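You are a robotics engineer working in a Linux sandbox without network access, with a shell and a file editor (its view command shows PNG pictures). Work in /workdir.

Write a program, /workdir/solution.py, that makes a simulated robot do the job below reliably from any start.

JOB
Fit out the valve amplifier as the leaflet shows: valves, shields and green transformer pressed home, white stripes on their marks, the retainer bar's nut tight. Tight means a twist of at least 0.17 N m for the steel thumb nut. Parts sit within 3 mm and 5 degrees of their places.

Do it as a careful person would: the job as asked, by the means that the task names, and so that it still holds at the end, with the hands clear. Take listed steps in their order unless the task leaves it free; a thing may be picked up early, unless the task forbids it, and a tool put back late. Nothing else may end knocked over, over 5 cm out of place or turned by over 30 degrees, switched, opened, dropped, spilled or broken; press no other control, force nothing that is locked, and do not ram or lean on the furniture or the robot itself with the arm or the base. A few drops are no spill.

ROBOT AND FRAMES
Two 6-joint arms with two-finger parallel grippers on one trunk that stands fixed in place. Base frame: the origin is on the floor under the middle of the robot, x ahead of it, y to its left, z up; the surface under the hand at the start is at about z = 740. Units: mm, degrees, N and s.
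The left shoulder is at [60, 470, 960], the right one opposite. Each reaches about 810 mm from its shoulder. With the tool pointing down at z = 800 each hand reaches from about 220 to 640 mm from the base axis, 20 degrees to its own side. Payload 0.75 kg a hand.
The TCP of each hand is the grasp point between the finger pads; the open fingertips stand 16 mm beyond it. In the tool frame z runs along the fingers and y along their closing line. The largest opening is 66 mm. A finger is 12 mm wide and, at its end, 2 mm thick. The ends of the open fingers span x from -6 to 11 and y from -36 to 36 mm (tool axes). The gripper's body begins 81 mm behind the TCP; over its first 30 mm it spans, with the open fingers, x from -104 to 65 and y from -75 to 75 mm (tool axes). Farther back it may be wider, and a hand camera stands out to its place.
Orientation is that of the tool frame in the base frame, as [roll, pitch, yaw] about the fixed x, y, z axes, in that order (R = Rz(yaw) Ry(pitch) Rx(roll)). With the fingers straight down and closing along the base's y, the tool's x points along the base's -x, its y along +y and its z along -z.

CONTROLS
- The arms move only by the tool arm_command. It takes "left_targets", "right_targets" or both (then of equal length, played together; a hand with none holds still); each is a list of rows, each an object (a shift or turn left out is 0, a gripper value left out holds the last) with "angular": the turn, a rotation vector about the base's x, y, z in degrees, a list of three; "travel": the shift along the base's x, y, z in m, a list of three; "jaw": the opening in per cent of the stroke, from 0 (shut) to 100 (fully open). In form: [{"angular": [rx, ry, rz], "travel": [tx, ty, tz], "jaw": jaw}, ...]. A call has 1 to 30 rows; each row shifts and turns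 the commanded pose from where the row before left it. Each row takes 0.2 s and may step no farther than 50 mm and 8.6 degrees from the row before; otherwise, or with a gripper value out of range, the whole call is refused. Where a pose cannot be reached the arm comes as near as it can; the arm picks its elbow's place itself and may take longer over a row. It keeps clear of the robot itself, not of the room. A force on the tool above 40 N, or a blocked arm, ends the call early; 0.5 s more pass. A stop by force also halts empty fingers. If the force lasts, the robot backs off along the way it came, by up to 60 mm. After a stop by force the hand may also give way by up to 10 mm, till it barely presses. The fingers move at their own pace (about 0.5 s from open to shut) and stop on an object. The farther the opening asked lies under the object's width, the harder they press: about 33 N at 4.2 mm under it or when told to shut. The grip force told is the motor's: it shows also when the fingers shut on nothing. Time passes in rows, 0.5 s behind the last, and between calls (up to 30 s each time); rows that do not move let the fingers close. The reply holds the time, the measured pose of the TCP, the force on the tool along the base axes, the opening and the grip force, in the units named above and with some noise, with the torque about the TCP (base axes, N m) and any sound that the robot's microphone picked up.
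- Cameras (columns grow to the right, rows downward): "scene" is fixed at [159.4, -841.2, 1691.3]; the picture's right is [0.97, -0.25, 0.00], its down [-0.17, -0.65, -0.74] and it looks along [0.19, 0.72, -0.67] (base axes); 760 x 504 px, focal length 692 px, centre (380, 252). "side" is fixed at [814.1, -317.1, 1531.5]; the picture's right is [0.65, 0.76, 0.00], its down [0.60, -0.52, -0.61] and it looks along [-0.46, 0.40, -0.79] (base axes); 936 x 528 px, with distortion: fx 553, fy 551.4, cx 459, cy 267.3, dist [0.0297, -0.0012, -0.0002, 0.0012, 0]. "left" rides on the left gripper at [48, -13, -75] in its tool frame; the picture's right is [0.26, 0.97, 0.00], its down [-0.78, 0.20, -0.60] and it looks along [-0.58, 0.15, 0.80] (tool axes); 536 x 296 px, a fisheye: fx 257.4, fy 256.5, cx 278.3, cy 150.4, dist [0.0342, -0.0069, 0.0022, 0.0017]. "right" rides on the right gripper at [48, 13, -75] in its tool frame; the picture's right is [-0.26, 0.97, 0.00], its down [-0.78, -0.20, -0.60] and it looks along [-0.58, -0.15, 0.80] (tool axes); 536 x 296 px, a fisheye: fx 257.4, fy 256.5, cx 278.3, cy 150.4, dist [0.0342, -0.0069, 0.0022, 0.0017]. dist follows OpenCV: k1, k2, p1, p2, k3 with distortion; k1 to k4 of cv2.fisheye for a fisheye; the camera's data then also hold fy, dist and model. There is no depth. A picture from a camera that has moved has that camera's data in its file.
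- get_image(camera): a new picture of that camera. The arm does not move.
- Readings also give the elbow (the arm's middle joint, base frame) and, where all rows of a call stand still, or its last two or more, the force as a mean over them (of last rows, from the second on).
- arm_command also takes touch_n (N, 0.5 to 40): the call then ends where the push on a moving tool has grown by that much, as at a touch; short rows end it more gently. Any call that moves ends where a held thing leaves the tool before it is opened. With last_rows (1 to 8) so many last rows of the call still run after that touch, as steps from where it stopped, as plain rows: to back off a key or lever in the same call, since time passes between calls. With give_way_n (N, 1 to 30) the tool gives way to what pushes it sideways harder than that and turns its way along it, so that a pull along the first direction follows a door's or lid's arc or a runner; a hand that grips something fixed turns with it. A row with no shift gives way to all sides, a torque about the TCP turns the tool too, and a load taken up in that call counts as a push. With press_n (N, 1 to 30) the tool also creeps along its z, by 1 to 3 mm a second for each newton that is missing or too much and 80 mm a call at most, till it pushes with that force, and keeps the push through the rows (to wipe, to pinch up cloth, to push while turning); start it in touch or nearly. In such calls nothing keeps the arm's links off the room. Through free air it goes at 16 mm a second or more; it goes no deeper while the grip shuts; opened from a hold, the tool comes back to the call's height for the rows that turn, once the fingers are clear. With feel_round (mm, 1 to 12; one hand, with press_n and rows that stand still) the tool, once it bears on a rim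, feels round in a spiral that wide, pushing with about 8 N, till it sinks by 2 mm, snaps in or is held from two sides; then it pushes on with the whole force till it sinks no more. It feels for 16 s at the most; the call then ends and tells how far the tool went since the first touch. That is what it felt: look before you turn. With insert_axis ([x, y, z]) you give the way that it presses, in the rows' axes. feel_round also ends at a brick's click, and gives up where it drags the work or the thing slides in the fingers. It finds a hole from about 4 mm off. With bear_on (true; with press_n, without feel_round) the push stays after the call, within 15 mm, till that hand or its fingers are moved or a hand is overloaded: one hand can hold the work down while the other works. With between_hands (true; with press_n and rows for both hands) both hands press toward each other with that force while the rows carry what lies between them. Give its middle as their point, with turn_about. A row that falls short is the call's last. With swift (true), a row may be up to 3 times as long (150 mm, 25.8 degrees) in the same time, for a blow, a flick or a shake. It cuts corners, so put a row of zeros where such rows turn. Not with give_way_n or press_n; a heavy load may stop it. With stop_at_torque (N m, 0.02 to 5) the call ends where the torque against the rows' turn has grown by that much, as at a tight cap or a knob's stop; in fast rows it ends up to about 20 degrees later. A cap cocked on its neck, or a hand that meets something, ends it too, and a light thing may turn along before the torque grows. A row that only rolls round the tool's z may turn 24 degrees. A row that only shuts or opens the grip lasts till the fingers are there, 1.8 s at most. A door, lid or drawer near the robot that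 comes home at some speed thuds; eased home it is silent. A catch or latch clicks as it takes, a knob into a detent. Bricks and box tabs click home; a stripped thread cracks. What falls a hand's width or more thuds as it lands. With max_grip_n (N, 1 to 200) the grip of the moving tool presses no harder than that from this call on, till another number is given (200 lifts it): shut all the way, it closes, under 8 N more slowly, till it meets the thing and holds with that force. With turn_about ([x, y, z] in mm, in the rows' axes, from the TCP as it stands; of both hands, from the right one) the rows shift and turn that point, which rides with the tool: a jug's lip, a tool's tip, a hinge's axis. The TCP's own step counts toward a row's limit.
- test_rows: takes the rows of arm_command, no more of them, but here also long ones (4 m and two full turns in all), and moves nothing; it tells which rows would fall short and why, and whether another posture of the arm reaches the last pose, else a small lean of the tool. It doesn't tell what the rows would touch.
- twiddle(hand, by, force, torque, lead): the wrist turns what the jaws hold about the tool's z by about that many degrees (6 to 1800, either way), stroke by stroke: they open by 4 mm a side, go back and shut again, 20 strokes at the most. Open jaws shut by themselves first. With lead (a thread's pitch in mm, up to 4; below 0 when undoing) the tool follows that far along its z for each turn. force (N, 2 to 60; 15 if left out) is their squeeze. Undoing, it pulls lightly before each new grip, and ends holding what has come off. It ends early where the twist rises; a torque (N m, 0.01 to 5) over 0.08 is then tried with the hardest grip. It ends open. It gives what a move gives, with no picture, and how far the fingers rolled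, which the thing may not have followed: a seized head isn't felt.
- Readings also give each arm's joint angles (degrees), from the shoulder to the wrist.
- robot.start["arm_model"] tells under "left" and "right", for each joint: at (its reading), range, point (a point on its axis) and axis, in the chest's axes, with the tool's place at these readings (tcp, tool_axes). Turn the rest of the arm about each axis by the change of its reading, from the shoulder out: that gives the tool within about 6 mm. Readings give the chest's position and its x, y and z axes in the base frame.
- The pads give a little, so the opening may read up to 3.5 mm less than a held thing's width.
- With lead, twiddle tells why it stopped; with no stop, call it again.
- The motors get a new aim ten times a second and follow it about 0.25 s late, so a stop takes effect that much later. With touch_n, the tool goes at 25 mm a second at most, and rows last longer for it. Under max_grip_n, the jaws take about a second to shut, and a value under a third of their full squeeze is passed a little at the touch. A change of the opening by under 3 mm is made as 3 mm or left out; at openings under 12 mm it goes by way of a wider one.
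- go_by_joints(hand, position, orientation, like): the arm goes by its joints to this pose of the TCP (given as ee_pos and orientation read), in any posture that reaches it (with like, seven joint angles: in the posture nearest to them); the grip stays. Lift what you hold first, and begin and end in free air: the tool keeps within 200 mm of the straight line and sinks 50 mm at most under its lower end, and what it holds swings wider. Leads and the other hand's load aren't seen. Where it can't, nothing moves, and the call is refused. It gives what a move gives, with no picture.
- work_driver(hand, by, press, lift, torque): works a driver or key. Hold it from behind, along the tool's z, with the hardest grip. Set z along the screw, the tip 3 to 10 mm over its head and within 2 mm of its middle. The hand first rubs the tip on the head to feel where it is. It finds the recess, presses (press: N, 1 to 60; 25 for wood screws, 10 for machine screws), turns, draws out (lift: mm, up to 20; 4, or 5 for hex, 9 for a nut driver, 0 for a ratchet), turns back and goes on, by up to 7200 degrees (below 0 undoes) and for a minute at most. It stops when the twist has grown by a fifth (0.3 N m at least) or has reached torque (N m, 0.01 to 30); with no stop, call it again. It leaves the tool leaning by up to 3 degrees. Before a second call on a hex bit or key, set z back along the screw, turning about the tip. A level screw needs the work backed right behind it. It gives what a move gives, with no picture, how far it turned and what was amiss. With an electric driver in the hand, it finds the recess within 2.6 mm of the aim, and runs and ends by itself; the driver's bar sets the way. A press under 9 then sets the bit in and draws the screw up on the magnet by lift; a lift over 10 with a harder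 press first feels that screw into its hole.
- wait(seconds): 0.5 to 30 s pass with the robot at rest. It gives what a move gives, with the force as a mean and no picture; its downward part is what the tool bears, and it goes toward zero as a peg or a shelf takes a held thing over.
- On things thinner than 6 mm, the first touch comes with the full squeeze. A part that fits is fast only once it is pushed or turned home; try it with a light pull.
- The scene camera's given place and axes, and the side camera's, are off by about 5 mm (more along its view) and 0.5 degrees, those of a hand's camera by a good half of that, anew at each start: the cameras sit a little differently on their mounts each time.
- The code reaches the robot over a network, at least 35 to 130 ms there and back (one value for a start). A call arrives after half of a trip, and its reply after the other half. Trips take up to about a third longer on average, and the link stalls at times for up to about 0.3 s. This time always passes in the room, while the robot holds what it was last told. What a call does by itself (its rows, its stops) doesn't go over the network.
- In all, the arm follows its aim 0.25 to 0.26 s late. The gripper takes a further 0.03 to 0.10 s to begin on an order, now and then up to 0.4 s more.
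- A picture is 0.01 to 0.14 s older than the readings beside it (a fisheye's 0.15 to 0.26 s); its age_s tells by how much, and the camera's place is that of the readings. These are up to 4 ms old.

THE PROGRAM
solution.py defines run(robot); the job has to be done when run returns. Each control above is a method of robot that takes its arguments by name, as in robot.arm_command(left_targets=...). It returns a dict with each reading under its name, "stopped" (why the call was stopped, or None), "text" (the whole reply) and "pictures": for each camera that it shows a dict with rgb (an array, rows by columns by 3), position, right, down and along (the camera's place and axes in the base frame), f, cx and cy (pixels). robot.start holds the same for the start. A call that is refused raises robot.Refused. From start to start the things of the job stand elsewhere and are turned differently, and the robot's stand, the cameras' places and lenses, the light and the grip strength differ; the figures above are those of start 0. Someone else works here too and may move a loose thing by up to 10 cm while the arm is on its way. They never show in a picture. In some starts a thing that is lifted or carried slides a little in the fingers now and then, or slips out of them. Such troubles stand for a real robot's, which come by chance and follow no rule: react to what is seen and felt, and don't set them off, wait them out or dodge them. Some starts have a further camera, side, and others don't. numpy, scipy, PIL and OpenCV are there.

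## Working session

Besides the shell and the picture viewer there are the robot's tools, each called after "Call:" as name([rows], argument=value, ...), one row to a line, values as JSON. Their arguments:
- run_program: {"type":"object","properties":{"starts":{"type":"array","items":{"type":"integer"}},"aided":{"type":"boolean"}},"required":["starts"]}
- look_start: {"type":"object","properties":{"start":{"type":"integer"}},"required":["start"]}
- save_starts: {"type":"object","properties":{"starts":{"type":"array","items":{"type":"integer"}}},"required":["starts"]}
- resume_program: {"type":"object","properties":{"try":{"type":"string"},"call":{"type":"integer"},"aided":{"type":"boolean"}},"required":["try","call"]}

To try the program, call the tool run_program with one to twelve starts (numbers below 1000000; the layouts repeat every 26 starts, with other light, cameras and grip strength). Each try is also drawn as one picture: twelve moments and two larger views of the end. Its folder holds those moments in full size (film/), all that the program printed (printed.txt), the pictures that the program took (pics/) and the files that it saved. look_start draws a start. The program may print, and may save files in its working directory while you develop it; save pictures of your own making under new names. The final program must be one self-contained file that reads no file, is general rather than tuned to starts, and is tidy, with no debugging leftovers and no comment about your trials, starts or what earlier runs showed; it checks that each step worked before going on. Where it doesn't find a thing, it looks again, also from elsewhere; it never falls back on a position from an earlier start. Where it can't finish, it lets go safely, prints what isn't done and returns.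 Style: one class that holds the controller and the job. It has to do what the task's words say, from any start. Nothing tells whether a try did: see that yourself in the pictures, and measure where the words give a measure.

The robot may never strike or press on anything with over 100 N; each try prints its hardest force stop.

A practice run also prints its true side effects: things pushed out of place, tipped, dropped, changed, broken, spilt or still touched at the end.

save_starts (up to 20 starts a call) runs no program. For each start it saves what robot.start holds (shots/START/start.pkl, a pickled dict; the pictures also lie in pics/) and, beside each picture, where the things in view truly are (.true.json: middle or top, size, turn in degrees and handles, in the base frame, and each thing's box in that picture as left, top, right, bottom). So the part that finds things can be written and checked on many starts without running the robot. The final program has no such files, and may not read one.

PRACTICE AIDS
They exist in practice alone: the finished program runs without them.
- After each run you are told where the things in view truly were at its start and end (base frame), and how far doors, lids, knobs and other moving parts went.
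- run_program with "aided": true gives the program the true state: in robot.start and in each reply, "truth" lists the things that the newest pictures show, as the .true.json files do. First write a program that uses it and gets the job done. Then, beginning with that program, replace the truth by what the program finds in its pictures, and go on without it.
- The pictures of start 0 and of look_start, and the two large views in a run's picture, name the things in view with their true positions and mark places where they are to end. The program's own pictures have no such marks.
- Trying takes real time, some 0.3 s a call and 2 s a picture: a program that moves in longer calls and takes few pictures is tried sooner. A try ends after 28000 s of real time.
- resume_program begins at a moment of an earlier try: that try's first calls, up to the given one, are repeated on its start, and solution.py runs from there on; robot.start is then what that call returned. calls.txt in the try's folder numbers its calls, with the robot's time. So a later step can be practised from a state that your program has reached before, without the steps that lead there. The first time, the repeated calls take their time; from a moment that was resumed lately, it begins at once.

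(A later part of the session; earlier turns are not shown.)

```bash
cd /workdir; cat src/50_plan.py src/60_grasp.py; cat dev/harness.py dev/e18.py
```

```text
    # ---------------------------------------------------------------- keeping clear

    @staticmethod
    def finger_cloud(gap):
        """Points on the outline of both fingers in the tool frame."""
        points = []
        for z in (16, 11, 5, -2, -10, -19, -28, -37, -46, -56, -66):
            x0, x1, y0, y1 = (np.interp(-z, -FINGER_SECTIONS[:, 0], column) for column in FINGER_SECTIONS.T[1:])
            points += [(x, gap / 2 + y, z) for x in np.linspace(x0, x1, int((x1 - x0) / 11) + 2) for y in (y0, y1)]
        return np.vstack([points, np.array(points) * (1, -1, 1)])

    @staticmethod
    def body_cloud():
        """Points on the faces of the hand's body in the tool frame."""
        points = []
        for box in HAND_BOXES:
            low, high = np.array(box[::2], float), np.array(box[1::2], float)
            grid = np.stack(np.meshgrid(*(np.linspace(a, b, int((b - a) / 21) + 2) for a, b in zip(low, high))), -1).reshape(-1, 3)
            points.append(grid[np.any((grid == low) | (grid == high), axis=1)])
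        return np.vstack(points)

    def solids(self, *without):
        """All that stands on the bench, as rows for `distance`."""
        rows = [part.solid for part in self.parts if not any(part is other for other in without)]
        return np.vstack([self.amp_solids(), *self.fixtures, *rows])

    def room(self, points, solids):
        """Free room round each point: to the solids, the bench, the beam before it and the leaflets behind it."""
        behind = (self.back + 0.4 * (points[..., 2] - TABLE) - points[..., 0]) / 1.08
        beam = np.maximum(points[..., 0] - BEAM_FRONT, points[..., 2] - BEAM_TOP)
        room = np.minimum(np.minimum(points[..., 2] - TABLE + 6.0, np.minimum(behind, beam)), np.minimum(self.beside(points), 40.0))
        low = points[..., 2] < solids[:, 6].max() + 40.0
        if low.any():
            spots = points[low]
            gaps = np.maximum(np.maximum(spots[:, :2].min(0) - solids[:, :2], solids[:, :2] - spots[:, :2].max(0)), 0.0)
            near = np.linalg.norm(gaps, axis=1) - np.hypot(solids[:, 3], solids[:, 4]) - solids[:, 5] < 40.0
            room[low] = np.minimum(room[low], self.distance(spots, solids[near]))
        return room

    def clearance(self, arm, places, axes, gap, solids, load=None):
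        """Least free room of the fingers, a load, the hand and the forearm at each of these poses."""
        fingers = self.finger_cloud(gap)
        cloud = np.vstack([fingers, np.zeros((0, 3)) if load is None else load, self.body])
        margins = np.where(np.arange(len(cloud)) < len(cloud) - len(self.body), 0.0, 6.0)
        room = self.room((places[..., None, :] + cloud @ np.swapaxes(axes, -1, -2)).astype(np.float32), solids) - margins
        wrist = places - axes[..., 2] * HAND
        forearm = wrist[..., None, :] + unit(arm.shoulder + 330.0 * UP - wrist)[..., None, :] * np.array([[20.0], [50.0], [85.0]])
        return np.minimum(room.min(-1), self.room(forearm - 32.0 * UP, solids).min(-1) - 15.0)

    def path_clearance(self, arm, path):
        """Clearance along a path of joint angles, with what the hand holds."""
        path = np.array([arm.joints, *path])
        fine = [a + (b - a) * share for a, b in zip(path, path[1:]) for share in (0.34, 0.67, 1.0)]
        places, axes = (np.array(column) for column in zip(*(self.tool_pose(arm, joints) for joints in [path[0], *fine])))
        return self.clearance(arm, places, axes, arm.gap, self.solids(arm.holds), arm.holds and arm.holds.cloud)

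    def raised(self, arm, joints, height, stretch=580.0):
        """The same attitude with the tool no lower than this, drawn toward the shoulder as far as the reach asks."""
        place, axes = self.tool_pose(arm, joints)
        place = place + UP * max(height - place[2], 0.0)
        stretch = max(stretch, self.inverse(arm, *self.tool_pose(arm, joints))[1] + 0.5)
        while self.inverse(arm, place, axes)[1] > stretch:
            place = place + 2.0 * unit((arm.shoulder - place) * (1, 1, 0))
        return place, axes

    def travel(self, arm, goal, rest=0):
        """Goes to these joint angles by the lowest way that keeps clear."""
        for other in self.arms.values():
            if other is not arm and -other.sign * self.tool_pose(other)[0][1] < 400.0:
                self.retire(other)
        best = (-np.inf, None)
        for height in (0.0, 860.0, 900.0, 935.0, 970.0, 1010.0, 1050.0):
            rise = self.straight(arm, *self.raised(arm, arm.joints, height), 30.0)
            fall = self.straight(arm, *self.raised(arm, goal, height), 30.0, goal)[::-1] + [goal]
            path = rise + self.swing(arm, fall[0], rise[-1]) + fall[1:]
            path = [joints for before, joints in zip([arm.joints] + path, path) if np.abs(joints - before).max() > 1e-3] or [goal]
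            room = self.path_clearance(arm, path)
            steps = np.arange(len(room))
            wanted = np.minimum(np.minimum(room[0] - 1.0 + 0.6 * steps, room[-1] - 1.0 + 0.6 * steps[::-1]), 16.0)
            best = max(best, (np.min(room - wanted), path), key=lambda entry: entry[0])
            if best[0] >= 0.0:
                break
        if best[0] < -10.0:
            raise Trouble(f"the {arm.side} arm finds no free way")
        self.follow(arm, best[1], rest=rest)

    def retire(self, arm):
        self.move(arm, *self.raised(arm, arm.joints, 1000.0), 35.0)
        self.park(arm)

    # ---------------------------------------------------------------- choosing grips

    @staticmethod
    def solid_of(kind, foot, frame):
        shape = SHAPES[kind]
        middle = foot + frame[:, 2] * shape.height / 2
        if kind == "bar":
            return np.array([*middle[:2], bearing(frame[:, 0]), BAR_HALF, shape.radius, 0.0, middle[2] + 4 + BAR_HALF * abs(frame[2, 0])])
        slant = np.hypot(*frame[:2, 2])
        top = middle[2] + abs(frame[2, 2]) * shape.height / 2 + slant * shape.radius
        return np.array([*middle[:2], bearing(frame[:, 2]), slant * max(shape.height - 1.4 * shape.radius, 0.0) / 2, 0.0, shape.radius, top])

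    @staticmethod
    def cloud_of(kind):
        """Points on a part's surface in its own frame."""
        shape = SHAPES[kind]
        if kind == "bar":
            return np.array([(x, y, 0.0) for x in np.linspace(-BAR_HALF, BAR_HALF, 9) for y in (-shape.radius, 0.0, shape.radius)])
        return np.vstack([shape.radius * compass(np.arange(0.0, 360.0, 45.0)) + z * UP for z in np.linspace(0.0, shape.height, 5)])

    def rate(self, arm, kind, foot, frame, places, axes, solids):
        """How well tool poses suit for holding a part where it stands: mm of free room, less some drawbacks."""
        joints, stretch = self.inverse(arm, places, axes)
        stretch = np.maximum(stretch, self.inverse(arm, places + 60.0 * UP, axes)[1] - 4.0)
        usable = (stretch < 599.0) & (joints[..., 4] > 9.0) & (axes[..., 2, 2] < -0.2) & (np.abs(axes[..., 2, 1]) < 0.7)
        joints = joints - arm.error[:6]
        usable &= np.all((joints > JOINT_LOW) & (joints < JOINT_HIGH), axis=-1)
        merit = np.full(usable.shape, -99.0)
        if usable.any():
            room = self.clearance(arm, places[usable], axes[usable], 2.0 * SHAPES[kind].radius + OPENING, solids)
            body = places[usable][:, None] + self.body @ np.swapaxes(axes[usable], -1, -2)
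            room = np.minimum(room, self.distance(body.astype(np.float32), [self.solid_of(kind, foot, frame)]).min(-1) - 3.0)
            merit[usable] = np.minimum(room, 9.0 + 0.1 * room)
        merit -= 0.1 * np.maximum(stretch - 570.0, 0.0) + 0.3 * np.maximum(joints[..., 1] - 62.0, 0.0) + 0.1 * np.maximum(28.0 - joints[..., 4], 0.0)
        return merit - 0.01 * np.maximum(np.abs(joints[..., 5]) - 90.0, 0.0) - 6.0 * np.abs(axes[..., 2, 1])

    def grip_tables(self, kind, foot, frame, solids, depth=None):
        """For each arm the tool poses round a part, by grip, lean and turn, and how well each one suits."""
        shape = SHAPES[kind]
        turned = frame @ spin(2, np.arange(0.0, 360.0, 180.0 if kind == "bar" else TURN_STEP))
        spots = np.array([(along, 0.0, height) for along, height in shape.grips])
        axes = np.broadcast_to(turned @ attitude(0.0, LEANS)[:, None], (len(spots), len(LEANS), len(turned), 3, 3))
        places = foot + np.einsum("tij,gj->gti", turned, spots)[:, None] - axes @ (PAD[0], 0.0, depth or shape.depth)
        unseen = np.maximum((spots[:, 2:] - 5.0) * np.sin(np.radians(LEANS)) - 34.0, 0.0)
        drawback = (np.interp(LEANS, (-90.0, -60.0, -5.0, 15.0, 40.0, 75.0), (3.0, 4.0, 0.4, 0.0, 0.5, 2.6)) + 0.12 * unseen + 0.5 * np.arange(len(spots))[:, None])[..., None]
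        return [Record(arm=arm, places=places, axes=axes, merit=self.rate(arm, kind, foot, frame, places, axes, solids) - drawback)
                for arm in self.arms.values()]

    @staticmethod
    def lies(part):
        return part.frame[2, 2] < 0.7

    def depth_for(self, part):
        """How far along the fingers a part is taken: a thin one that lies needs the very tips."""
        return 10.5 if part.kind == "small" and self.lies(part) else SHAPES[part.kind].depth

    def tables_of(self, part, solids=None):
        """The grips on a part where it is; those that were tried in vain count less."""
        tables = self.grip_tables(part.kind, part.foot, part.frame, self.solids(part) if solids is None else solids, self.depth_for(part))
        for table in tables:
            for arm, axes in part.tried:
                table.merit -= 2.0 * (arm is table.arm) * (np.sum(table.axes * axes, axis=(-1, -2)) > 2.8)
        return tables

    @staticmethod
    def with_leeway(merit):
        """The merit of poses from which the hand also has to go round the part."""
        near, far = (ndimage.minimum_filter1d(np.maximum(merit, floor), size, mode="wrap") for floor, size in ((-6.0, 5), (0.0, 11)))
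        return np.minimum(merit, 0.75 * near + 0.25 * far + 1.0)

    def best_move(self, part, sources, targets, turning=False):
        """The best grip with which one hand can both take a part and put it, with its stripe nearest to the mark."""
        moves = []
        for source, target in zip(sources, targets):
            taking, putting = source.merit[..., None], (self.with_leeway(target.merit) if turning else target.merit)[..., None, :]
            merit = 0.9 * np.minimum(taking, putting) + 0.1 * np.maximum(taking, putting)
            if turning and np.isfinite(part.doubt):
                turns = np.arange(0.0, 360.0, TURN_STEP)
                merit = merit - 0.012 * np.abs(wrap(turns[:, None] - turns))
            index = np.unravel_index(merit.argmax(), merit.shape)
            moves.append(Record(part=part, merit=merit[index], arm=source.arm, place=source.places[index[:3]], axes=source.axes[index[:3]], aside=None))
        return max(moves, key=lambda move: move.merit)

    def grip_in_place(self, part):
        tables = self.tables_of(part)
        for table in tables if part.kind in TURNED else ():
            table.merit = self.with_leeway(table.merit)
        return self.best_move(part, tables, tables)

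    def free_spots(self, part, count, shunned=()):
        """Some places on the bench, apart from each other, that are clear and easy to reach."""
        cells = self.grid(np.arange(self.front + 35.0, 560.0, 10.0), self.middle + np.arange(-190.0, 191.0, 10.0), TABLE).reshape(-1, 3)
        size = BAR_HALF if part.kind == "bar" else SHAPES[part.kind].radius
        room = np.minimum(self.distance(cells + 5.0 * UP, [*self.solids(), *shunned]), self.beside(cells + 12.0 * UP)) - size
        far = np.max([np.linalg.norm((cells - arm.shoulder)[:, :2], axis=1) for arm in self.arms.values()], axis=0)
        score, spots = np.where(room > 14.0, np.minimum(room, 45.0) - 0.12 * np.maximum(far - 560.0, 0.0), -np.inf), []
        while len(spots) < count and np.isfinite(score.max()):
            spots.append(cells[score.argmax()])
            score[np.linalg.norm(cells - spots[-1], axis=1) < 70.0] = -np.inf
        return spots

    @staticmethod
    def resting_poses(kind, spot, lying=False):
        """The ways in which a part can stand or lie on a spot of the bench."""
        if lying:
            frames = spin(2, np.arange(0.0, 360.0, 45.0)) @ spin(1, 90.0)
            return [(spot + SHAPES[kind].radius * UP - SHAPES[kind].height / 2 * frame[:, 2], frame) for frame in frames]
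        return [(spot, frame) for frame in spin(2, np.arange(0.0, 180.0 if kind == "bar" else 1.0, 30.0))]

    def move_aside(self, part, sources, targets=None, more=(), shunned=()):
        """The best move of a part to a free spot from which it can go on; one that cannot be stood up yet is laid down better."""
        solids, depth, best = np.vstack([self.solids(part), *more]), self.depth_for(part), Record(part=part, merit=-99.0, aside=None)
        spots, upright = self.free_spots(part, 6, shunned), []
        for lying in (False, True):
            if lying and (best.merit > 2.0 or not self.lies(part)):
                break
            across = np.where(np.abs(np.abs(LEANS) - 90.0) < 12.0, 0.5, -99.0)[:, None]
            goals = [Record(merit=np.maximum(np.max([table.merit for table in tables], axis=0), across)) for tables in zip(*upright)] if lying else targets
            for pose in (pose for spot in spots for pose in self.resting_poses(part.kind, spot, lying)):
                arrivals = self.grip_tables(part.kind, *pose, solids, depth)
                tables = self.grip_tables(part.kind, *pose, solids) if self.lies(part) and not lying else arrivals
                move = self.best_move(part, sources, arrivals)
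                onward = self.best_move(part, tables, goals or tables, part.kind in TURNED and targets is not None and not lying).merit
                move.merit, move.aside = 0.9 * min(move.merit, onward) + 0.1 * max(move.merit, onward) - lying, pose
                best = max(best, move, key=lambda move: move.merit)
                upright += [] if lying else [arrivals]
        return best

    def home_pose(self, kind, spot, amp=None):
        """Foot and axes of a part at home, its stripe along the first axis."""
        amp = amp or self.amp
        return self.on_amp(*spot, SHAPES[kind].home, amp), amp[1] @ spin(2, -90.0 * (kind in STRIPES))

    def home_solid(self, kind, spot):
        return self.solid_of(kind, *self.home_pose(kind, spot))

    def in_order(self, steps, before=()):
        """Sorts steps so that each leaves the hands room for the later ones."""
        def ease(step):
            solids = np.vstack([self.amp_solids(), *(self.home_solid(*other) for other in [*before, *steps] if other != step)])
            merits = [table.merit for table in self.grip_tables(step[0], *self.home_pose(*step), solids)]
            return max((self.with_leeway(merit) if step[0] in TURNED else merit).max() for merit in merits)

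        steps, order = list(steps), []
        while steps:
< truncated lines 237-375 >
...)
    c = min((F.tool_pose(a)[0] for a in F.arms.values()), key=lambda p: p[2])
    for t in sorted([t for t in F.robot.truth if name in t['name']], key=lambda t: np.linalg.norm(t['centre'] - c))[:1]: print('   truth', t['name'], t['centre'], t['yaw'], t['tilt'], t['foot_top_z'])
def cloud_for(arm, F, c, r, z0, z1):
    p, A = F.tool_pose(arm); pts = np.vstack([F.circle((c[0], c[1], z), r, 8)[0] for z in np.linspace(z0, z1, 5)]); return (pts - p) @ A
def slopes_of(F, arm, point):
    _, _, pts, dirs = F.forward(arm, arm.joints + F.offsets(arm, arm.joints))
    return np.radians(np.cross(dirs, point - pts).T)
def fine_change(F, arm, point, shift):
    S = slopes_of(F, arm, point) * (1, 1, 0, 1, 1, 0)
    return np.linalg.solve(S.T @ S + np.diag([0.05, 0.05, 1, 0.2, 0.05, 1]), S.T @ shift)
def bear(F, arm, point, base, force):
    tq = np.degrees(slopes_of(F, arm, point)).T @ (-UP * force) / 1000
    return base + tq / STIFFNESS + FRICTION * (0, 1, 0, 0, 0, 0)
def true_of(F, name, c):
    F.robot.get_image(camera='side')
    return sorted([t for t in F.robot.truth if name in t['name']], key=lambda t: np.linalg.norm(np.array(t['centre'][:2]) - c[:2]))[0]
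def xpick(F, arm, p, heading, lean, h, gap, views, r):
    c = p.c[:2]; A = attitude(heading, lean); foot, top = p.t['foot_top_z']
    F.travel(arm, F.joints_for(arm, *at([*c, top + 30], A))); F.set_jaw(arm, gap)
    F.move(arm, *at([*c, foot + h], A)); F.settle(arm, PAD, np.array([*c, foot + h])); show(F, arm, 'at'); views.append(F.look(arm))
    F.set_jaw(arm, 0); show(F, arm, 'shut'); views.append(F.look(arm))
    p.cloud = cloud_for(arm, F, c, r, foot, top); arm.holds = p; h = F.spot(arm)[2] - foot
    F.move(arm, *at([*c, foot + h + 60], A)); show(F, arm, 'up'); views.append(F.look(arm))
    return h
def xseek(F, arm, s, G, drop=2.5, calls=8, force=2.5, grow=1.2, r0=1.0):
    base = arm.joints + fine_change(F, arm, s, G - F.spot(arm) - 2.5 * UP)
    F.send(arm, [bear(F, arm, s, base, 1.5)], rest=2); out = [F.spot(arm) - G]; k = 0
    while F.spot(arm)[2] > G[2] - drop and k < calls:
        aims = []
        for u in np.arange(4 * k, 4 * k + 4) + 1:
            ch = fine_change(F, arm, s, (r0 + u / 12 * grow) * compass(np.array(u * 30.)))
            aims.append(bear(F, arm, s, base, force) + ch + np.sign(ch) * FRICTION * (1, 0, 0, 1, 1, 0) * .7)
        F.send(arm, aims); k += 1; out.append(F.spot(arm) - G)
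    print('   seek', *[o.round(1) for o in out])
def xpress(F, arm, s, name, forces=(4, 8, 12, 15, 18, 21, 24, 27, 30)):
    base = arm.joints.copy()
    for f in forces:
        F.send(arm, [bear(F, arm, s, base, f)], rest=2); show(F, arm, f'f{f}')
        if 'heard' in F.reply['text'] or F.reply['stopped']: break
    tru(F, name)
    F.send(arm, [arm.joints], rest=2); show(F, arm, 'relax')
def parts_from_truth(F):
    for p in F.parts:
        t = p.t; p.frame = spin(2, t['yaw']); p.foot = np.array([*p.c[:2], t['foot_top_z'][0]]); p.solid = F.solid_of(p.kind, p.foot, p.frame); p.home = None
def xmove(F, p, foot, frame, views, skip=()):
    so = F.solids(p); src = F.grip_tables(p.kind, p.foot, p.frame, so)
    so2 = F.solids(p, *skip); so2 = so2[(np.hypot(*(so2[:, :2] - foot[:2]).T) > 2) | (so2[:, 6] < 803) | (p.kind == 'bar')]
    dst = F.grip_tables(p.kind, foot, frame, so2); m = F.best_move(src, dst); arm = m.arm; sh = SHAPES[p.kind]
    i, j = m.source.merit[m.index].argmax(), m.target.merit[m.index].argmax()
    P, A = m.source.places[m.index][i], m.source.axes[m.index][i]; P2, A2 = m.target.places[m.index][j], m.target.axes[m.index][j]
    print(p.kind, arm.side, 'merit %.1f' % m.merit, sh.grips[m.index[0]], LEANS[m.index[1]], bearing(A[:, 1]) - 90, bearing(A2[:, 1]) - 90)
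    pad = np.array([PAD[0], 0, sh.depth])
    F.travel(arm, F.joints_for(arm, *F.raised(arm, F.joints_for(arm, P, A), P[2] + sh.height - sh.grips[m.index[0]][1] + 30))); F.set_jaw(arm, 2 * sh.radius + 16); views.append(F.look(arm))
    F.move(arm, P + 6 * UP, A); F.settle(arm, pad, P + A @ pad); show(F, arm, 'at'); views.append(F.look(arm))
    F.set_jaw(arm, 0); show(F, arm, 'shut'); views.append(F.look(arm))
    P, A1 = F.tool_pose(arm); p.cloud = (p.foot + F.cloud_of(p.kind) @ p.frame.T - P) @ A1; arm.holds = p
    p.infoot = (p.foot - P) @ A1; p.infoot[1] = 0
    F.move(arm, *F.raised(arm, arm.joints, P[2] + 50)); views.append(F.look(arm))
    return arm, A2
def xhover(F, arm, p, goal, A, views, name, up=25):
    F.travel(arm, F.joints_for(arm, goal + up * UP - A @ p.infoot, A), rest=2); views.append(F.look(arm))
    F.move(arm, goal + 4 * UP - A @ p.infoot, A); F.settle(arm, p.infoot, goal + 3 * UP, 0.4); show(F, arm, 'near'); views.append(F.look(arm)); tru(F, name)
    return F.spot(arm) - 3 * UP
def xdone(F, arm, p, foot, frame, views, name):
    F.set_jaw(arm, 2 * SHAPES[p.kind].radius + 12); arm.holds = None; p.foot, p.frame = foot, frame; p.solid = F.solid_of(p.kind, foot, frame); views.append(F.look(arm))
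    F.move(arm, *F.raised(arm, arm.joints, p.solid[6] + 40)); tru(F, name); views.append(F.look(arm))
def orbit(F, arm, centre, angle, step=5., rise=0., start=None):
    joints = arm.joints if start is None else start; P, A = F.tool_pose(arm, joints); path = []
    n = int(abs(angle) / step) + 1
    for u in np.arange(1, n + 1) / n:
        R = spin(2, angle * u); joints = F.joints_for(arm, centre + R @ (P - centre) + UP * rise * u, R @ A, joints); path.append(joints)
    return path
def xset(F, arm, p, foot, A, views, name):
    G = xhover(F, arm, p, foot, A, views, name)
    for k in range(4):
        pass; show(F, arm, 'down')
        if F.spot(arm)[2] < G[2] + .7: break
    tru(F, name); F.send(arm, [arm.joints]); xdone(F, arm, p, foot, np.eye(3), views, name)
def xinsert(F, arm, p, q, A, views, name, press=True):
    s = F.on_amp(*q, RIM + 1); G = xhover(F, arm, p, s, A, views, name)
    xseek(F, arm, s, G); show(F, arm, 'sought'); tru(F, name); views.append(F.look(arm))
    if press: xpress(F, arm, s, name)

def tracer(F, arm):
    def t(o):
        keep = (arm.joints, F.reply); F.take_readings(o); show(F, arm, '  .'); arm.joints, F.reply = keep
    F.robot.trace = t

def tq_of(F, arm):
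    P, A, pts, dirs = F.forward(arm, arm.joints); r = F.reply
    return -np.sum(dirs * (np.array(r[arm.side + '_torque']) + np.cross(P - 200 * A[:, 2] - pts, r[arm.side + '_force']) / 1000), 1)


def fmt(x, n=1): return np.array2string(np.round(np.asarray(x, float), n), separator=',').replace(' ', '')
class Log:
    depth = 0; views = []; quiet = False; nut = False; k = 0; cap = 6; fit = Record(share=0., change=np.zeros(6))
def watch():
    def hook(name, after, before=None):
        f = getattr(Fitter, name)
        def g(self, *a, **k):
            n = getattr(self.robot, 'n', 0); st = before(self, *a, **k) if before else None
            try: r = f(self, *a, **k)
            except Trouble as e: print(f'  {name} raised: {e}'); raise
            m = after(self, r, st, *a, **k)
            if m and not Log.quiet: print(f'  #{self.robot.n} {name}({self.robot.n - n}) {m}')
            return r
        setattr(Fitter, name, g)
    def look(F, r, st, arm): Log.views.append(r); r.tag = len(Log.views) - 1; r.held = None
    hook('look', look)
    def nm(F, r, st, kind, spot):
        if r.merit < -90: return f'==== {kind} {spot}: {r.part.kind} at {fmt(r.part.foot, 0)} NO MOVE'
        ax = r.part.frame.T @ r.axes
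        return f'==== {kind} {spot}: {r.part.kind} at {fmt(r.part.foot, 0)} {r.arm.side} merit {r.merit:.1f} lean {np.degrees(np.arctan2(np.cross(ax[:, 1], UP) @ ax[:, 2], -ax[2, 2])):.0f} head {bearing(r.axes[:, 1]) - 90:.0f} h {((r.place + r.axes @ PAD - r.part.foot) @ r.part.frame)[2]:.0f} aside {r.aside and fmt(r.aside[0], 0)} t {F.reply["t"]:.0f}'
    hook('next_move', nm)
    def cf(F, r, st, part, views, steps):
        views[-1].held = (part.kind, part.foot, part.frame)
        return f'v{views[-1].tag} score {part.score:.2f} moved {fmt(part.foot - st)} z {part.foot[2]:.1f} tilt {fmt(np.degrees(part.frame[:2, 2]))}'
    hook('confirm', cf, lambda F, part, views, steps: part.foot)
    def fit(F, r, st, *a, **k): Log.fit0 = getattr(Log, 'fit', r); Log.fit = r
    hook('fit', fit)
    def ins(F, r, st, arm, carried=True):
        p = arm.holds; r.held = (p.kind, p.foot, p.frame)
        return f'v{r.tag} share {Log.fit0.share:.2f}/{Log.fit.share:.2f} change {fmt((Log.fit0 if carried else Log.fit).change[:5])} gap {arm.gap}' + (f' SLIP {fmt(p.gripped[0] - st[0])}' if p.gripped is not st else '')
    hook('inspect', ins, lambda F, arm, *a: arm.holds.gripped)
    hook('read_stripe', lambda F, r, st, part, *a: part.kind in STRIPES and f'doubt {part.doubt:.1f} dir {bearing(part.frame[:, 0]):.1f} true {tdir(F, part)}')
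    def sa(F, r, st, *a, **k): Log.sight = r
    hook('sight_amp', sa)
    def sg(F, r, st, views):
        r = views[-1].amp = views[-1].arm.amp
        return f'fit {Log.fit.share:.2f} share {Log.sight.share:.2f} n {Log.sight.count} off {fmt(r[0] - F.amp[0])} {fmt(untwist(r[1] @ F.amp[1].T))}' + err(F, views[-1].arm, r)
    def err(F, arm, amp):
        p = arm.holds; T = F.robot.truth
        if not T or not p: return ''
        a = [t for t in T if t['name'] == 'valve amplifier']; foot, frame = F.held_pose(arm); c = foot + frame[:, 2] * SHAPES[p.kind].height / 2
        q = sorted([t for t in T if NAMES[p.kind].split()[0] in t['name']], key=lambda t: np.linalg.norm(t['centre'] - c))
        if not a or not q: return ''
        a, q = a[0], q[0]; tr = spin(2, -a['yaw']) @ (np.array(q['centre']) - [*a['centre'][:2], DECK]) + (0, 1, 0); es = (c - amp[0]) @ amp[1]
        return f' | true-est (tool x,y,z) {fmt((amp[1] @ (tr - es)) @ spin(2, bearing(F.tool_pose(arm)[1][:, 1]) - 90))} tilt {q["tilt"]} est {fmt(np.degrees((amp[1].T @ frame)[:2, 2]))}'
    hook('sight_again', sg)
    def se(F, r, st, arm, point, goal, within=1.2, height=1.8):
        m = F.spot(arm, point) - goal
        if np.hypot(*m[:2]) > within or abs(m[2]) > height: return 'MISS ' + fmt(m)
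    hook('settle', se)
    hook('touch_down', lambda F, r, st, arm, point, goal, *a: fmt(F.spot(arm, point) - goal))
    hook('regrip', lambda F, r, st, arm, foot, frame, angle: f'{angle:.0f} gap {arm.gap}')
    hook('aim_over', lambda F, r, st, arm, point, goal: fmt(F.spot(arm, point) - goal))
    hook('seek', lambda F, r, st, arm, point, goal, *a: f'{r} {fmt(F.spot(arm, point) - goal)}')
    hook('lower', lambda F, r, st, arm, point, goal, *a: not r and f'{r} {fmt(F.spot(arm, point) - goal)}')
    hook('press', lambda F, r, st, arm, goal: f'{bool(arm.holds.home)} {fmt(F.spot(arm, arm.holds.inside[0]) - goal)} turn {F.turn_of(arm, arm.holds, F.home_pose(arm.holds.kind, arm.holds.seat, arm.amp)[1]):.1f} from {st:.1f}', lambda F, arm, goal: F.turn_of(arm, arm.holds, F.home_pose(arm.holds.kind, arm.holds.seat, arm.amp)[1]))
    def sw(F, r, st, arm, foot, frame, angle, **k):
        m = f'{angle:.1f} turn {F.turn_of(arm, arm.holds, frame):.1f} off {fmt(F.spot(arm, arm.holds.inside[0]) - foot)} Tz {F.reply[arm.side + "_torque"][2]:.2f}'
        if arm.holds.kind == 'nut' and F.robot.truth and Log.nut:
            F.robot.get_image(camera='side'); m += ' ' + ' '.join(f"{t['name'][:9]} {fmt(t['centre'], 0)} {t['yaw']}" for t in F.robot.truth if t['name'][:5] in ('steel', 'retai') or 'valve ampl' in t['name']) + ' large ' + str([t['centre'][2] for t in F.robot.truth if 'large' in t['name']])
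        return m
    hook('swivel', sw)
    def pre(F, kind, spot):
        if sum(F.failures.values()) > Log.cap: raise RuntimeError('cap')
        dump(F, f'm{Log.k}', views=Log.views); Log.views = []; Log.k += 1
    def state(F, r, st, kind, spot):
        return 'state ' + ' '.join(f"{t['name'][:2] + t['name'].split()[-1][:2]}:{t['centre'][2]:.0f}" + (f"/{t['yaw']:.0f}" if t['name'][:2] in ('la', 'gr', 're') or 'ampl' in t['name'] else '') + (f"~{t['tilt']}" if t['tilt'] else '') for t in F.robot.truth or [] if t['centre'][2] > 815 and t['name'][:5] in ('large', 'small', 'green', 'valve', 'retai', 'steel'))
    hook('advance', state, pre)
    hook('look_again', lambda F, r, st: ' '.join(f'{p.kind}{fmt(p.foot, 0)}{p.score:.2f}' for p in F.loose()))
    hook('take_stock', lambda F, r, st, views: ' '.join(f'{p.kind}{fmt(p.foot, 0)}{p.score:.2f}' for p in F.loose()))
    def sm(F, r, st, part):
        Log.views[-1].held = (part.kind, Log.fit.foot, Log.fit.frame); a = [t['yaw'] for t in F.robot.truth or [] if 'ampl' in t['name']]; q = tdir(F, part)
        return f'{r:.1f} fit {Log.fit.share:.2f} true {wrap(q[0] + 90 - a[0]) if a and q else None}'
    hook('stripe_miss', sm)
    sus = Fitter.suspect
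    Fitter.suspect = staticmethod(lambda parts: (print('   SUSPECTS', [(p.kind, p.seat) for p in parts]), sus(parts)))
    hook('stroke', lambda F, r, st, arm, foot, frame, angle: r and f'STOP {F.reply["stopped"]} turned {wrap(F.turn_of(arm, arm.holds, frame) - st):.0f} ' + sw(F, r, st, arm, foot, frame, angle), lambda F, arm, foot, frame, angle: F.turn_of(arm, arm.holds, frame))
def tdir(F, p):
    q = sorted([t for t in F.robot.truth or [] if NAMES[p.kind].split()[0] in t['name']], key=lambda t: np.linalg.norm(t['centre'] - p.foot - 30 * UP))
    return q and (wrap(q[0]['yaw'] - 90), q[0]['tilt'])
def upgrade(F):
    for k, v in dict(lost=[], rounds=0, failures={}).items(): F.__dict__.setdefault(k, v)
    F.pops = []
    for p in F.parts:
        if not hasattr(p, 'doubt'): p.doubt = 5. if p.stripe_known else np.inf
        for k, v in dict(seat=p.home, others=None, turned=0., tried=[], merit=0., sense=0.3).items(): p.__dict__.setdefault(k, v)
    for a in F.arms.values():
        a.__dict__.setdefault('amp', F.amp)
        if not hasattr(a, 'view'): a.view = [s.view for s in F.sightings if s.view.arm is a][-1]
def here():
    return int(os.getcwd().split('start')[-1].split('_')[0])
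def checkpoint(robot):
    import glob, re
    t = robot.start['t']; best = None
    for p in sorted(glob.glob(f'/workdir/runs/*_start{here()}/printed.txt'), reverse=True):
        for name, call, tt in re.findall(r'dump (\S+) call (\d+) t (\S+)', open(p).read()):
            if abs(float(tt) - t) < .051: return load(robot, os.path.dirname(p) + f'/{name}.pkl')
def run(robot):
    watch(); t0 = time.time()
    if robot.start['t'] > 1:
        F, d = checkpoint(robot); upgrade(F)
        if not F.parts: F.take_stock(d['views'])
        if not F.failures: F.failures = dict.fromkeys(d['steps'], 0)
        F.failures = dict.fromkeys(F.failures, 0)
        del d
    else:
        F = Fitter(Spy(robot)); Log.quiet = True; views = F.survey(); dump(F, 'survey', views=views); Log.quiet = False; Log.views = []
        F.take_stock(views); del views
    try:
        F.work()
    except Exception:
        traceback.print_exc()
    dump(F, f'm{Log.k}', views=Log.views)
    F.withdraw()
    print('END', {k: v for k, v in F.failures.items() if v}, 'left', [s for s in F.failures if not F.filled(*s)], 'real %.0f cpu %.0f' % (time.time() - t0, time.process_time()))
```

```bash
cd /workdir; sed -n 138,210p src/60_grasp.py; sed -n 1,60p dev/harness.py | cut -c1-220; cat dev/build.py dev/ed.py
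```

```text
    def in_order(self, steps, before=()):
        """Sorts steps so that each leaves the hands room for the later ones."""
        def ease(step):
            solids = np.vstack([self.amp_solids(), *(self.home_solid(*other) for other in [*before, *steps] if other != step)])
            merits = [table.merit for table in self.grip_tables(step[0], *self.home_pose(*step), solids)]
            return max((self.with_leeway(merit) if step[0] in TURNED else merit).max() for merit in merits)

        steps, order = list(steps), []
        while steps:
            order.insert(0, max(steps, key=ease))
            steps.remove(order[0])
        return order

    def loose(self, kind=None):
        return [part for part in self.parts if part.seat is None and kind in (None, part.kind)]

    def move_toward(self, part, spot, sources):
        """The best move of a part to its place, or to a spot on the way where it gets a better grip."""
        pose, solids = self.home_pose(part.kind, spot), self.solids(part)
        move = self.best_move(part, sources, self.grip_tables(part.kind, *pose, solids, self.depth_for(part)), part.kind in TURNED)
        if move.merit < 5.0 and part.moves < 4:
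            aside = self.move_aside(part, sources, self.grip_tables(part.kind, *pose, solids))
            move = aside if aside.merit > move.merit + 1.5 else move
        return move

    def make_room(self, move, plan, seen=()):
        """A move, or first that of a loose part that is in its way; `plan` gives the move from a part's grips."""
        part = move.part
        others = [other for other in self.loose() if not any(other is known for known in (part, *seen))]
        blockers = [other for other in others if np.hypot(*(other.foot - part.foot)[:2]) < 15.0 and other.foot[2] > part.foot[2] + 5.0]
        shunned, least = [], -99.0
        if not blockers and move.merit < 2.0:
            free = plan(self.tables_of(part, self.solids(part, *others)))
            if free.merit > move.merit + 1.5:
                hand = free.place + np.vstack([self.finger_cloud(2.0 * SHAPES[part.kind].radius + OPENING), self.body]) @ free.axes.T
                blockers, least = [other for other in self.by_distance(hand, others, 14.0) if other.moves < 3], max(move.merit, -6.0)
                shunned = [(*(free.place - 70.0 * free.axes[:, 2])[:2], 0.0, 0.0, 0.0, 75.0, DECK)]
        for other in blockers:
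            def away(sources, other=other):
                return self.move_aside(other, sources, shunned=shunned)

            first = away(self.tables_of(other))
            first = first if seen else self.make_room(first, away, [part])
            if first.merit > least:
                return first
        return move

    def rescue(self, part, filled):
        """The move aside of a part that would be hard to get at once a place is filled, if that helps."""
        fixed = self.solids(*self.loose())
        later = max(table.merit.max() for table in self.tables_of(part, np.vstack([fixed, filled])))
        if later > 4.0 or later > max(table.merit.max() for table in self.tables_of(part, fixed)) - 0.3:
            return None

        def away(sources):
            return self.move_aside(part, sources, more=[filled])

        move = self.make_room(away(self.tables_of(part)), away)
        return move if move.merit > max(later - 2.0, -6.0) else None

    def next_move(self, kind, spot):
        """What to carry next toward filling a place: the part itself, or something that has to be set aside first."""
        for part in self.parts:
            if part.kind == kind and part.seat == spot:
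                shield = self.cover_of(part)
                return self.move_aside(shield, self.tables_of(shield)) if shield else self.grip_in_place(part)
        if not self.loose(kind):
            raise Trouble("it is not to be seen")
        options = [self.move_toward(part, spot, self.tables_of(part)) for part in self.loose(kind)]
        best = max(options, key=lambda move: min(move.merit, 6.0) + 0.01 * move.part.foot[0] - 1.5 * bool(move.aside) - 0.7 * move.part.misses)
        move = self.make_room(best, lambda sources: self.move_toward(best.part, spot, sources))
        others = [part for part in self.loose() if part is not move.part and part.moves < 2 and not move.aside]
        return next(filter(None, (self.rescue(part, self.home_solid(kind, spot)) for part in others)), move)
import pickle, time, traceback, os
np.set_printoptions(precision=2, suppress=True, linewidth=170)
class Spy:
    def __init__(s, robot, first=0):
        s.r = robot; s.start = robot.start; s.Refused = robot.Refused; s.n = first; s.log = []; s.trace = None; s.truth = robot.start.get('truth')
    def __getattr__(s, name):
        def call(**kw):
            o = getattr(s.r, name)(**kw); s.n += 1
            if 'heard' in o.get('text', ''): print('   HEARD', s.n, [l for l in o['text'].split('\n') if 'heard' in l])
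            if o.get('stopped') and 'torque' not in o['stopped']: print('   STOPPED', s.n, o['stopped'][:90])
            if s.trace and name == 'arm_command': s.trace(o)
            if o.get('truth'): s.truth = o['truth']
            s.log.append((s.n, name, kw, {k: v for k, v in o.items() if k != 'pictures'}))
            return o
        return call
def slim(F, views):
    for v in views:
        v.layers = {}
def dump(F, name, **extra):
    d = {k: v for k, v in F.__dict__.items() if k != 'robot'}
    class P(pickle.Pickler):
        def reducer_override(self, o):
            if type(o) is Record and hasattr(o, 'layers'):
                st = dict(o.__dict__); st['layers'] = {}; st['rgb'] = np.clip(o.rgb, 0, 255).astype(np.uint8)
                return Record, (), st
            return NotImplemented
    P(open(name + '.pkl', 'wb')).dump(dict(state=d, call=F.robot.n, log=F.robot.log, **extra)); F.robot.log = []
    print('dump', name, 'call', F.robot.n, 't', F.reply['t'])
def load(robot, path):
    d = pickle.load(open(path, 'rb')); F = Fitter.__new__(Fitter); F.__dict__.update(d['state']); F.robot = Spy(robot, d['call'])
    F.outlines = {}
    if not hasattr(F, 'field'): F.field = np.full(FIELD_SIZE, 99.0, np.float32)
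    for a in F.arms.values():
        if not hasattr(a, 'aim'): a.aim = a.joints + a.lead; a.slid = np.zeros(6)
    for v in list(d.get('views', [])) + [s.view for s in F.sightings]:
        if v.rgb is not None: v.rgb = np.clip(np.rint(v.rgb), 0, 255).astype(np.uint8)
    return F, d
def truth_things(s):
    import glob, json
    th = {}
    for f in glob.glob(f'/workdir/shots/{s%26}/pics/*.true.json'):
        for t in json.load(open(f))['things']: th[(t['name'], tuple(t['centre']))] = t
    return list(th.values())
def from_truth(F, s):
    th = truth_things(s); a = [t for t in th if t['name'] == 'valve amplifier'][0]
    off = F.on_amp(0, 1, DECK)[:2] - a['centre'][:2]; F.parts = []; F.fixtures = []; F.body = F.body_cloud(); F.back = 680.
    for t in th:
        k = {'large valve': 'large', 'small valve': 'small', 'green transformer': 'green', 'valve shield': 'shield', 'steel thumb nut': 'nut', 'retainer bar': 'bar'}.get(t['name'])
        c = np.array(t['centre'], float) + [*off, 0]; z = t['size']
        if k and k != 'bar': F.parts.append(Record(kind=k, c=c, t=t, solid=np.array([*c[:2], 0, 0, 0, z[0] / 2 if t['tilt'] < 45 else 30, t['foot_top_z'][1]])))
        elif k: F.parts.append(Record(kind=k, c=c, t=t, solid=np.array([*c[:2], t['yaw'], z[0] / 2, z[1] / 2, 0, t['foot_top_z'][1]])))
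        elif t['name'] != 'valve amplifier': F.fixtures.append(np.array([*c[:2], t['yaw'], z[0] / 2, z[1] / 2, 0, t['foot_top_z'][1]]))
def recal(F):
    old = F.sightings; F.sightings = []
    for g in old: F.add_sighting(F.sight_amp(g.view, F.amp, (4, 2), (4, 2, 1.5)))
    F.calibrate(); F.calibrate()
def near(F, x, y): return min(F.parts, key=lambda p: np.hypot(p.c[0] - x, p.c[1] - y))
def closeup(F, arm, target, turn, lean, dist, off=22):
    target = np.array(target, float); axes = attitude(bearing(target - arm.shoulder) + turn, lean)
    for d in np.arange(dist, 300, 8.):
import glob,sys,os
root=os.path.dirname(os.path.abspath(__file__))+'/..'
def core(): return ''.join(open(f).read() for f in sorted(glob.glob(root+'/src/[0-8]*.py')))
if __name__=='__main__':
    tail=open(root+'/dev/harness.py').read()+''.join(open(f).read() for f in sys.argv[1:]) if len(sys.argv)>1 else open(root+'/src/99_run.py').read()
    open(root+'/solution.py','w').write(core().rstrip()+'\n\n\n'+tail)
    compile(open(root+'/solution.py').read(),'solution.py','exec')
def sub(path, old, new):
    path='/workdir/'+path; s=open(path).read(); assert s.count(old)==1, (path, s.count(old), old); open(path,'w').write(s.replace(old,new,1))
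def fn(path, name, new):
    """replace a whole method"""
    import re
    path='/workdir/'+path; s=open(path).read()
    m=re.search(r'^(    @staticmethod\n)?    def '+name+r'\(.*?(?=^    def |^    @static|^    # ---|\Z)', s, re.S|re.M); assert m, name
    tail='\n' if m.end()<len(s) and new.strip() else ''
    open(path,'w').write(s[:m.start()]+(new.strip('\n')+'\n' if new.strip() else '')+tail+s[m.end():])
```

```bash
cd /workdir; grep -h "settle" runs/047_start{27,29,30,31,35,37,38,40}/printed.txt | sed 's/.*MISS //' | python3 -c "
import sys,numpy as np
a=np.array([eval(l) for l in sys.stdin if l.startswith('[')]); n=np.linalg.norm(a,axis=1); print(len(a), np.sort(n)[-12:].round(1))"; grep -h "aim_over" runs/047_start*/printed.txt | sed 's/.*) //' | python3 -c "
import sys,numpy as np
a=np.array([eval(l) for l in sys.stdin if l.startswith('[')]); n=np.linalg.norm(a[:,:2],axis=1); print(len(a), np.sort(n)[-12:].round(1))"; grep "stripe_miss\|press(" runs/047_start*/printed.txt | grep -B1 stripe_miss | grep -v "^--" | cut -c10-150 | head -70
```

```text
105 [3.4 3.6 3.6 3.7 3.9 3.9 4.1 4.3 4.4 4.5 5.  7.6]
97 [2.1 2.1 2.2 2.2 2.4 2.4 2.4 2.5 2.8 5.  6.9 8.3]
start29/printed.txt:  #168 press(4) True [0.2,-0.9,-1.1] turn -0.6 from 0.1
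start29/printed.txt:  #173 stripe_miss(2) -0.1 fit 0.85 true 0.0
start29/printed.txt:  #224 press(2) True [-1.,-0.2,-2.9] turn 0.8 from 0.9
start29/printed.txt:  #229 stripe_miss(2) 0.7 fit 0.88 true 1.0
start29/printed.txt:  #461 press(4) True [-0.6,0.9,-2.1] turn 0.6 from 0.2
start29/printed.txt:  #466 stripe_miss(2) -0.1 fit 0.87 true 0.0
start30/printed.txt:  #338 press(3) True [0.6,3.4,-3.2] turn -1.4 from -0.9
start30/printed.txt:  #343 stripe_miss(2) -6.0 fit 0.90 true -4.0
start30/printed.txt:  #357 press(2) True [0.2,-0.2,-0.3] turn 4.5 from 4.7
start30/printed.txt:  #362 stripe_miss(2) -0.7 fit 0.85 true 1.0
start30/printed.txt:  #448 press(4) True [-0.2,1.4,-1.3] turn 0.3 from 0.3
start30/printed.txt:  #453 stripe_miss(2) 0.7 fit 0.82 true 0.0
start30/printed.txt:  #506 press(4) True [-0.5,-0.2,-3.1] turn -0.2 from -0.1
start30/printed.txt:  #511 stripe_miss(2) -1.5 fit 0.76 true -1.0
start31/printed.txt:  #165 press(1) True [0.,-1.5,-1.6] turn -0.3 from -0.3
start31/printed.txt:  #170 stripe_miss(2) -0.7 fit 0.92 true -1.0
start31/printed.txt:  #348 press(4) True [-0.,-0.7,-1.5] turn -0.5 from -0.4
start31/printed.txt:  #354 stripe_miss(3) -2.1 fit 0.75 true -3.0
start31/printed.txt:  #410 press(4) True [0.9,-0.9,-0.7] turn -0.4 from -0.2
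start31/printed.txt:  #415 stripe_miss(2) -0.7 fit 0.80 true -1.0
start35/printed.txt:  #220 press(5) True [-0.7,0.1,-1.6] turn -1.2 from -0.9
start35/printed.txt:  #225 stripe_miss(2) -3.7 fit 0.85 true -4.0
start35/printed.txt:  #246 press(4) True [-0.4,-1.1,-0.1] turn 4.4 from 3.9
start35/printed.txt:  #251 stripe_miss(2) -1.6 fit 0.83 true -2.0
start35/printed.txt:  #361 press(3) True [-0.8,1.4,-1.2] turn -0.1 from 0.1
start35/printed.txt:  #366 stripe_miss(2) -1.1 fit 0.85 true 0.0
start35/printed.txt:  #533 press(4) True [-0.,-0.3,-2.6] turn 0.6 from 0.6
start35/printed.txt:  #538 stripe_miss(2) 1.3 fit 0.96 true 2.0
start36/printed.txt:  #469 press(2) True [0.4,-0.,-0.9] turn 0.4 from 0.2
start36/printed.txt:  #474 stripe_miss(2) -0.9 fit 0.94 true -1.0
start37/printed.txt:  #325 press(3) True [2.8,3.,-1.6] turn 0.3 from 0.2
start37/printed.txt:  #330 stripe_miss(2) 3.9 fit 0.81 true 2.0
start37/printed.txt:  #347 press(4) True [-0.3,0.8,-0.] turn -4.7 from -3.8
start37/printed.txt:  #352 stripe_miss(2) -0.9 fit 0.85 true -2.0
start37/printed.txt:  #394 press(3) True [-0.8,3.8,-2.6] turn 1.5 from 0.8
start37/printed.txt:  #399 stripe_miss(2) 1.7 fit 0.88 true 1.0
start37/printed.txt:  #701 press(4) True [0.6,1.7,-0.6] turn 0.9 from 0.5
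start37/printed.txt:  #706 stripe_miss(2) 1.0 fit 0.66 true 1.0
start38/printed.txt:  #136 press(4) True [-1.6,0.2,-1.1] turn 0.3 from 0.5
start38/printed.txt:  #141 stripe_miss(2) 1.7 fit 0.91 true 2.0
start38/printed.txt:  #214 press(2) True [0.8,0.6,-1.6] turn -1.2 from -1.1
start38/printed.txt:  #219 stripe_miss(2) -1.2 fit 0.88 true 0.0
start38/printed.txt:  #428 press(4) True [-2.,-0.4,-2.9] turn -0.5 from 0.1
start38/printed.txt:  #433 stripe_miss(2) -4.2 fit 0.80 true -4.0
start38/printed.txt:  #449 press(0) True [-0.2,-0.1,-0.4] turn 4.4 from 4.4
start38/printed.txt:  #454 stripe_miss(2) -1.9 fit 0.79 true -2.0
start40/printed.txt:  #179 press(4) True [-2.2,0.7,-1.9] turn -0.9 from -0.8
start40/printed.txt:  #184 stripe_miss(2) -2.8 fit 0.83 true -2.0
start40/printed.txt:  #202 press(3) True [-0.,0.3,-0.5] turn 3.3 from 3.0
start40/printed.txt:  #207 stripe_miss(2) -0.3 fit 0.89 true 1.0
start40/printed.txt:  #302 press(4) True [-1.7,0.7,-0.8] turn 0.4 from 0.1
start40/printed.txt:  #307 stripe_miss(2) -0.0 fit 0.87 true 0.0
start40/printed.txt:  #492 press(4) True [0.3,-1.1,-1.2] turn -0.6 from -0.5
start40/printed.txt:  #497 stripe_miss(2) 1.1 fit 0.81 true 1.0
```

```bash
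cd /workdir; grep -v "^dump\|regrip" runs/047_start35/printed.txt | cut -c1-200 | grep -n "STOPPED\|raised" ; grep -v "^dump" runs/047_start35/printed.txt | cut -c1-220 | grep -B14 -A14 "STOPPED"
```

```text
86:  advance raised: the green transformer did not go into its socket
106:  advance raised: the fingers met something over a green transformer
272:   STOPPED 752 stopped in row 10 (left hand): the force on the tool passed its limit at 40 N (the reading
273:  swivel raised: the left arm was stopped: stopped in row 10 (left hand): the force on the tool passed its limit at 40 N (the readings are from after the stop); the commanded pose is now the measured 
274:  stroke raised: the left arm was stopped: stopped in row 10 (left hand): the force on the tool passed its limit at 40 N (the readings are from after the stop); the commanded pose is now the measured 
275:  advance raised: the left arm was stopped: stopped in row 10 (left hand): the force on the tool passed its limit at 40 N (the readings are from after the stop); the commanded pose is now the measured
278:  sight_again raised: the amplifier is not where it was
279:  advance raised: the amplifier is not where it was
306:  swivel raised: the right arm was stopped: stopped in row 10 (right hand): the torque grew by the amount asked; the commanded pose is now the measured one
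308:  swivel raised: the right arm was stopped: stopped in row 3 (right hand): the torque grew by the amount asked; the commanded pose is now the measured one
  #700 sight_again(0) fit 0.77 share 0.92 n 24 off [-2.8,-1.,-0.1] [-1.2,1.1,0.] | true-est (tool x,y,z) [-2.4,0.9,-0.1] tilt 1 est [0.4,-0.2]
  #704 aim_over(0) [0.1,0.,4.6]
  #709 touch_down(5) [0.3,-1.2,-3.2]
  #712 touch_down(3) [0.3,-0.3,1.2]
  #713 swivel(1) -40.0 turn 35.1 off [0.3,-0.3,0.2] Tz 0.13
  #722 regrip(9) 116 gap 24.4
  #723 swivel(1) -120.0 turn -85.0 off [0.6,-0.1,-0.5] Tz 0.16
  #729 settle(1) MISS [0.5,-2.1,-2.4]
  #732 regrip(9) 124 gap 24.4
  #733 swivel(1) -124.0 turn 150.9 off [0.4,0.,-0.5] Tz 0.20
  #740 settle(1) MISS [-1.1,1.2,0.]
  #742 regrip(9) 124 gap 22.9
  #743 swivel(1) -124.0 turn 26.5 off [0.4,-0.5,-0.2] Tz 0.14
  #751 regrip(8) 124 gap 22.9
   STOPPED 752 stopped in row 10 (left hand): the force on the tool passed its limit at 40 N (the reading
  swivel raised: the left arm was stopped: stopped in row 10 (left hand): the force on the tool passed its limit at 40 N (the readings are from after the stop); the commanded pose is now the measured one
  stroke raised: the left arm was stopped: stopped in row 10 (left hand): the force on the tool passed its limit at 40 N (the readings are from after the stop); the commanded pose is now the measured one
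  advance raised: the left arm was stopped: stopped in row 10 (left hand): the force on the tool passed its limit at 40 N (the readings are from after the stop); the commanded pose is now the measured one
thumb nut: the left arm was stopped: stopped in row 10 (left hand): the force on the tool passed its limit at 40 N (the readings are from after the stop); the commanded pose is now the measured one
  #755 next_move(0) ==== nut (37.0, 41.0): nut at [482.,48.,896.] left merit 6.9 lean 20 head -21 h 17 aside None t 1138
  sight_again raised: the amplifier is not where it was
  advance raised: the amplifier is not where it was
thumb nut: the amplifier is not where it was
  #831 next_move(0) ==== nut (37.0, 41.0): nut at [476.,45.,896.] right merit 6.9 lean 40 head 51 h 16 aside None t 1231
  #834 sight_again(0) fit 0.70 share 0.87 n 48 off [1.,1.6,-2.] [0.1,0.2,-0.1]
  #838 sight_again(0) fit 0.62 share 0.88 n 127 off [0.5,2.1,-1.2] [0.5,0.3,-0.3]
  #840 swivel(1) -44.0 turn -17.6 off [0.8,-1.,0.] Tz 0.29
  #849 regrip(9) 88 gap 23.2
  #850 swivel(1) -88.0 turn -105.8 off [-0.5,-1.1,-0.5] Tz 0.21
```

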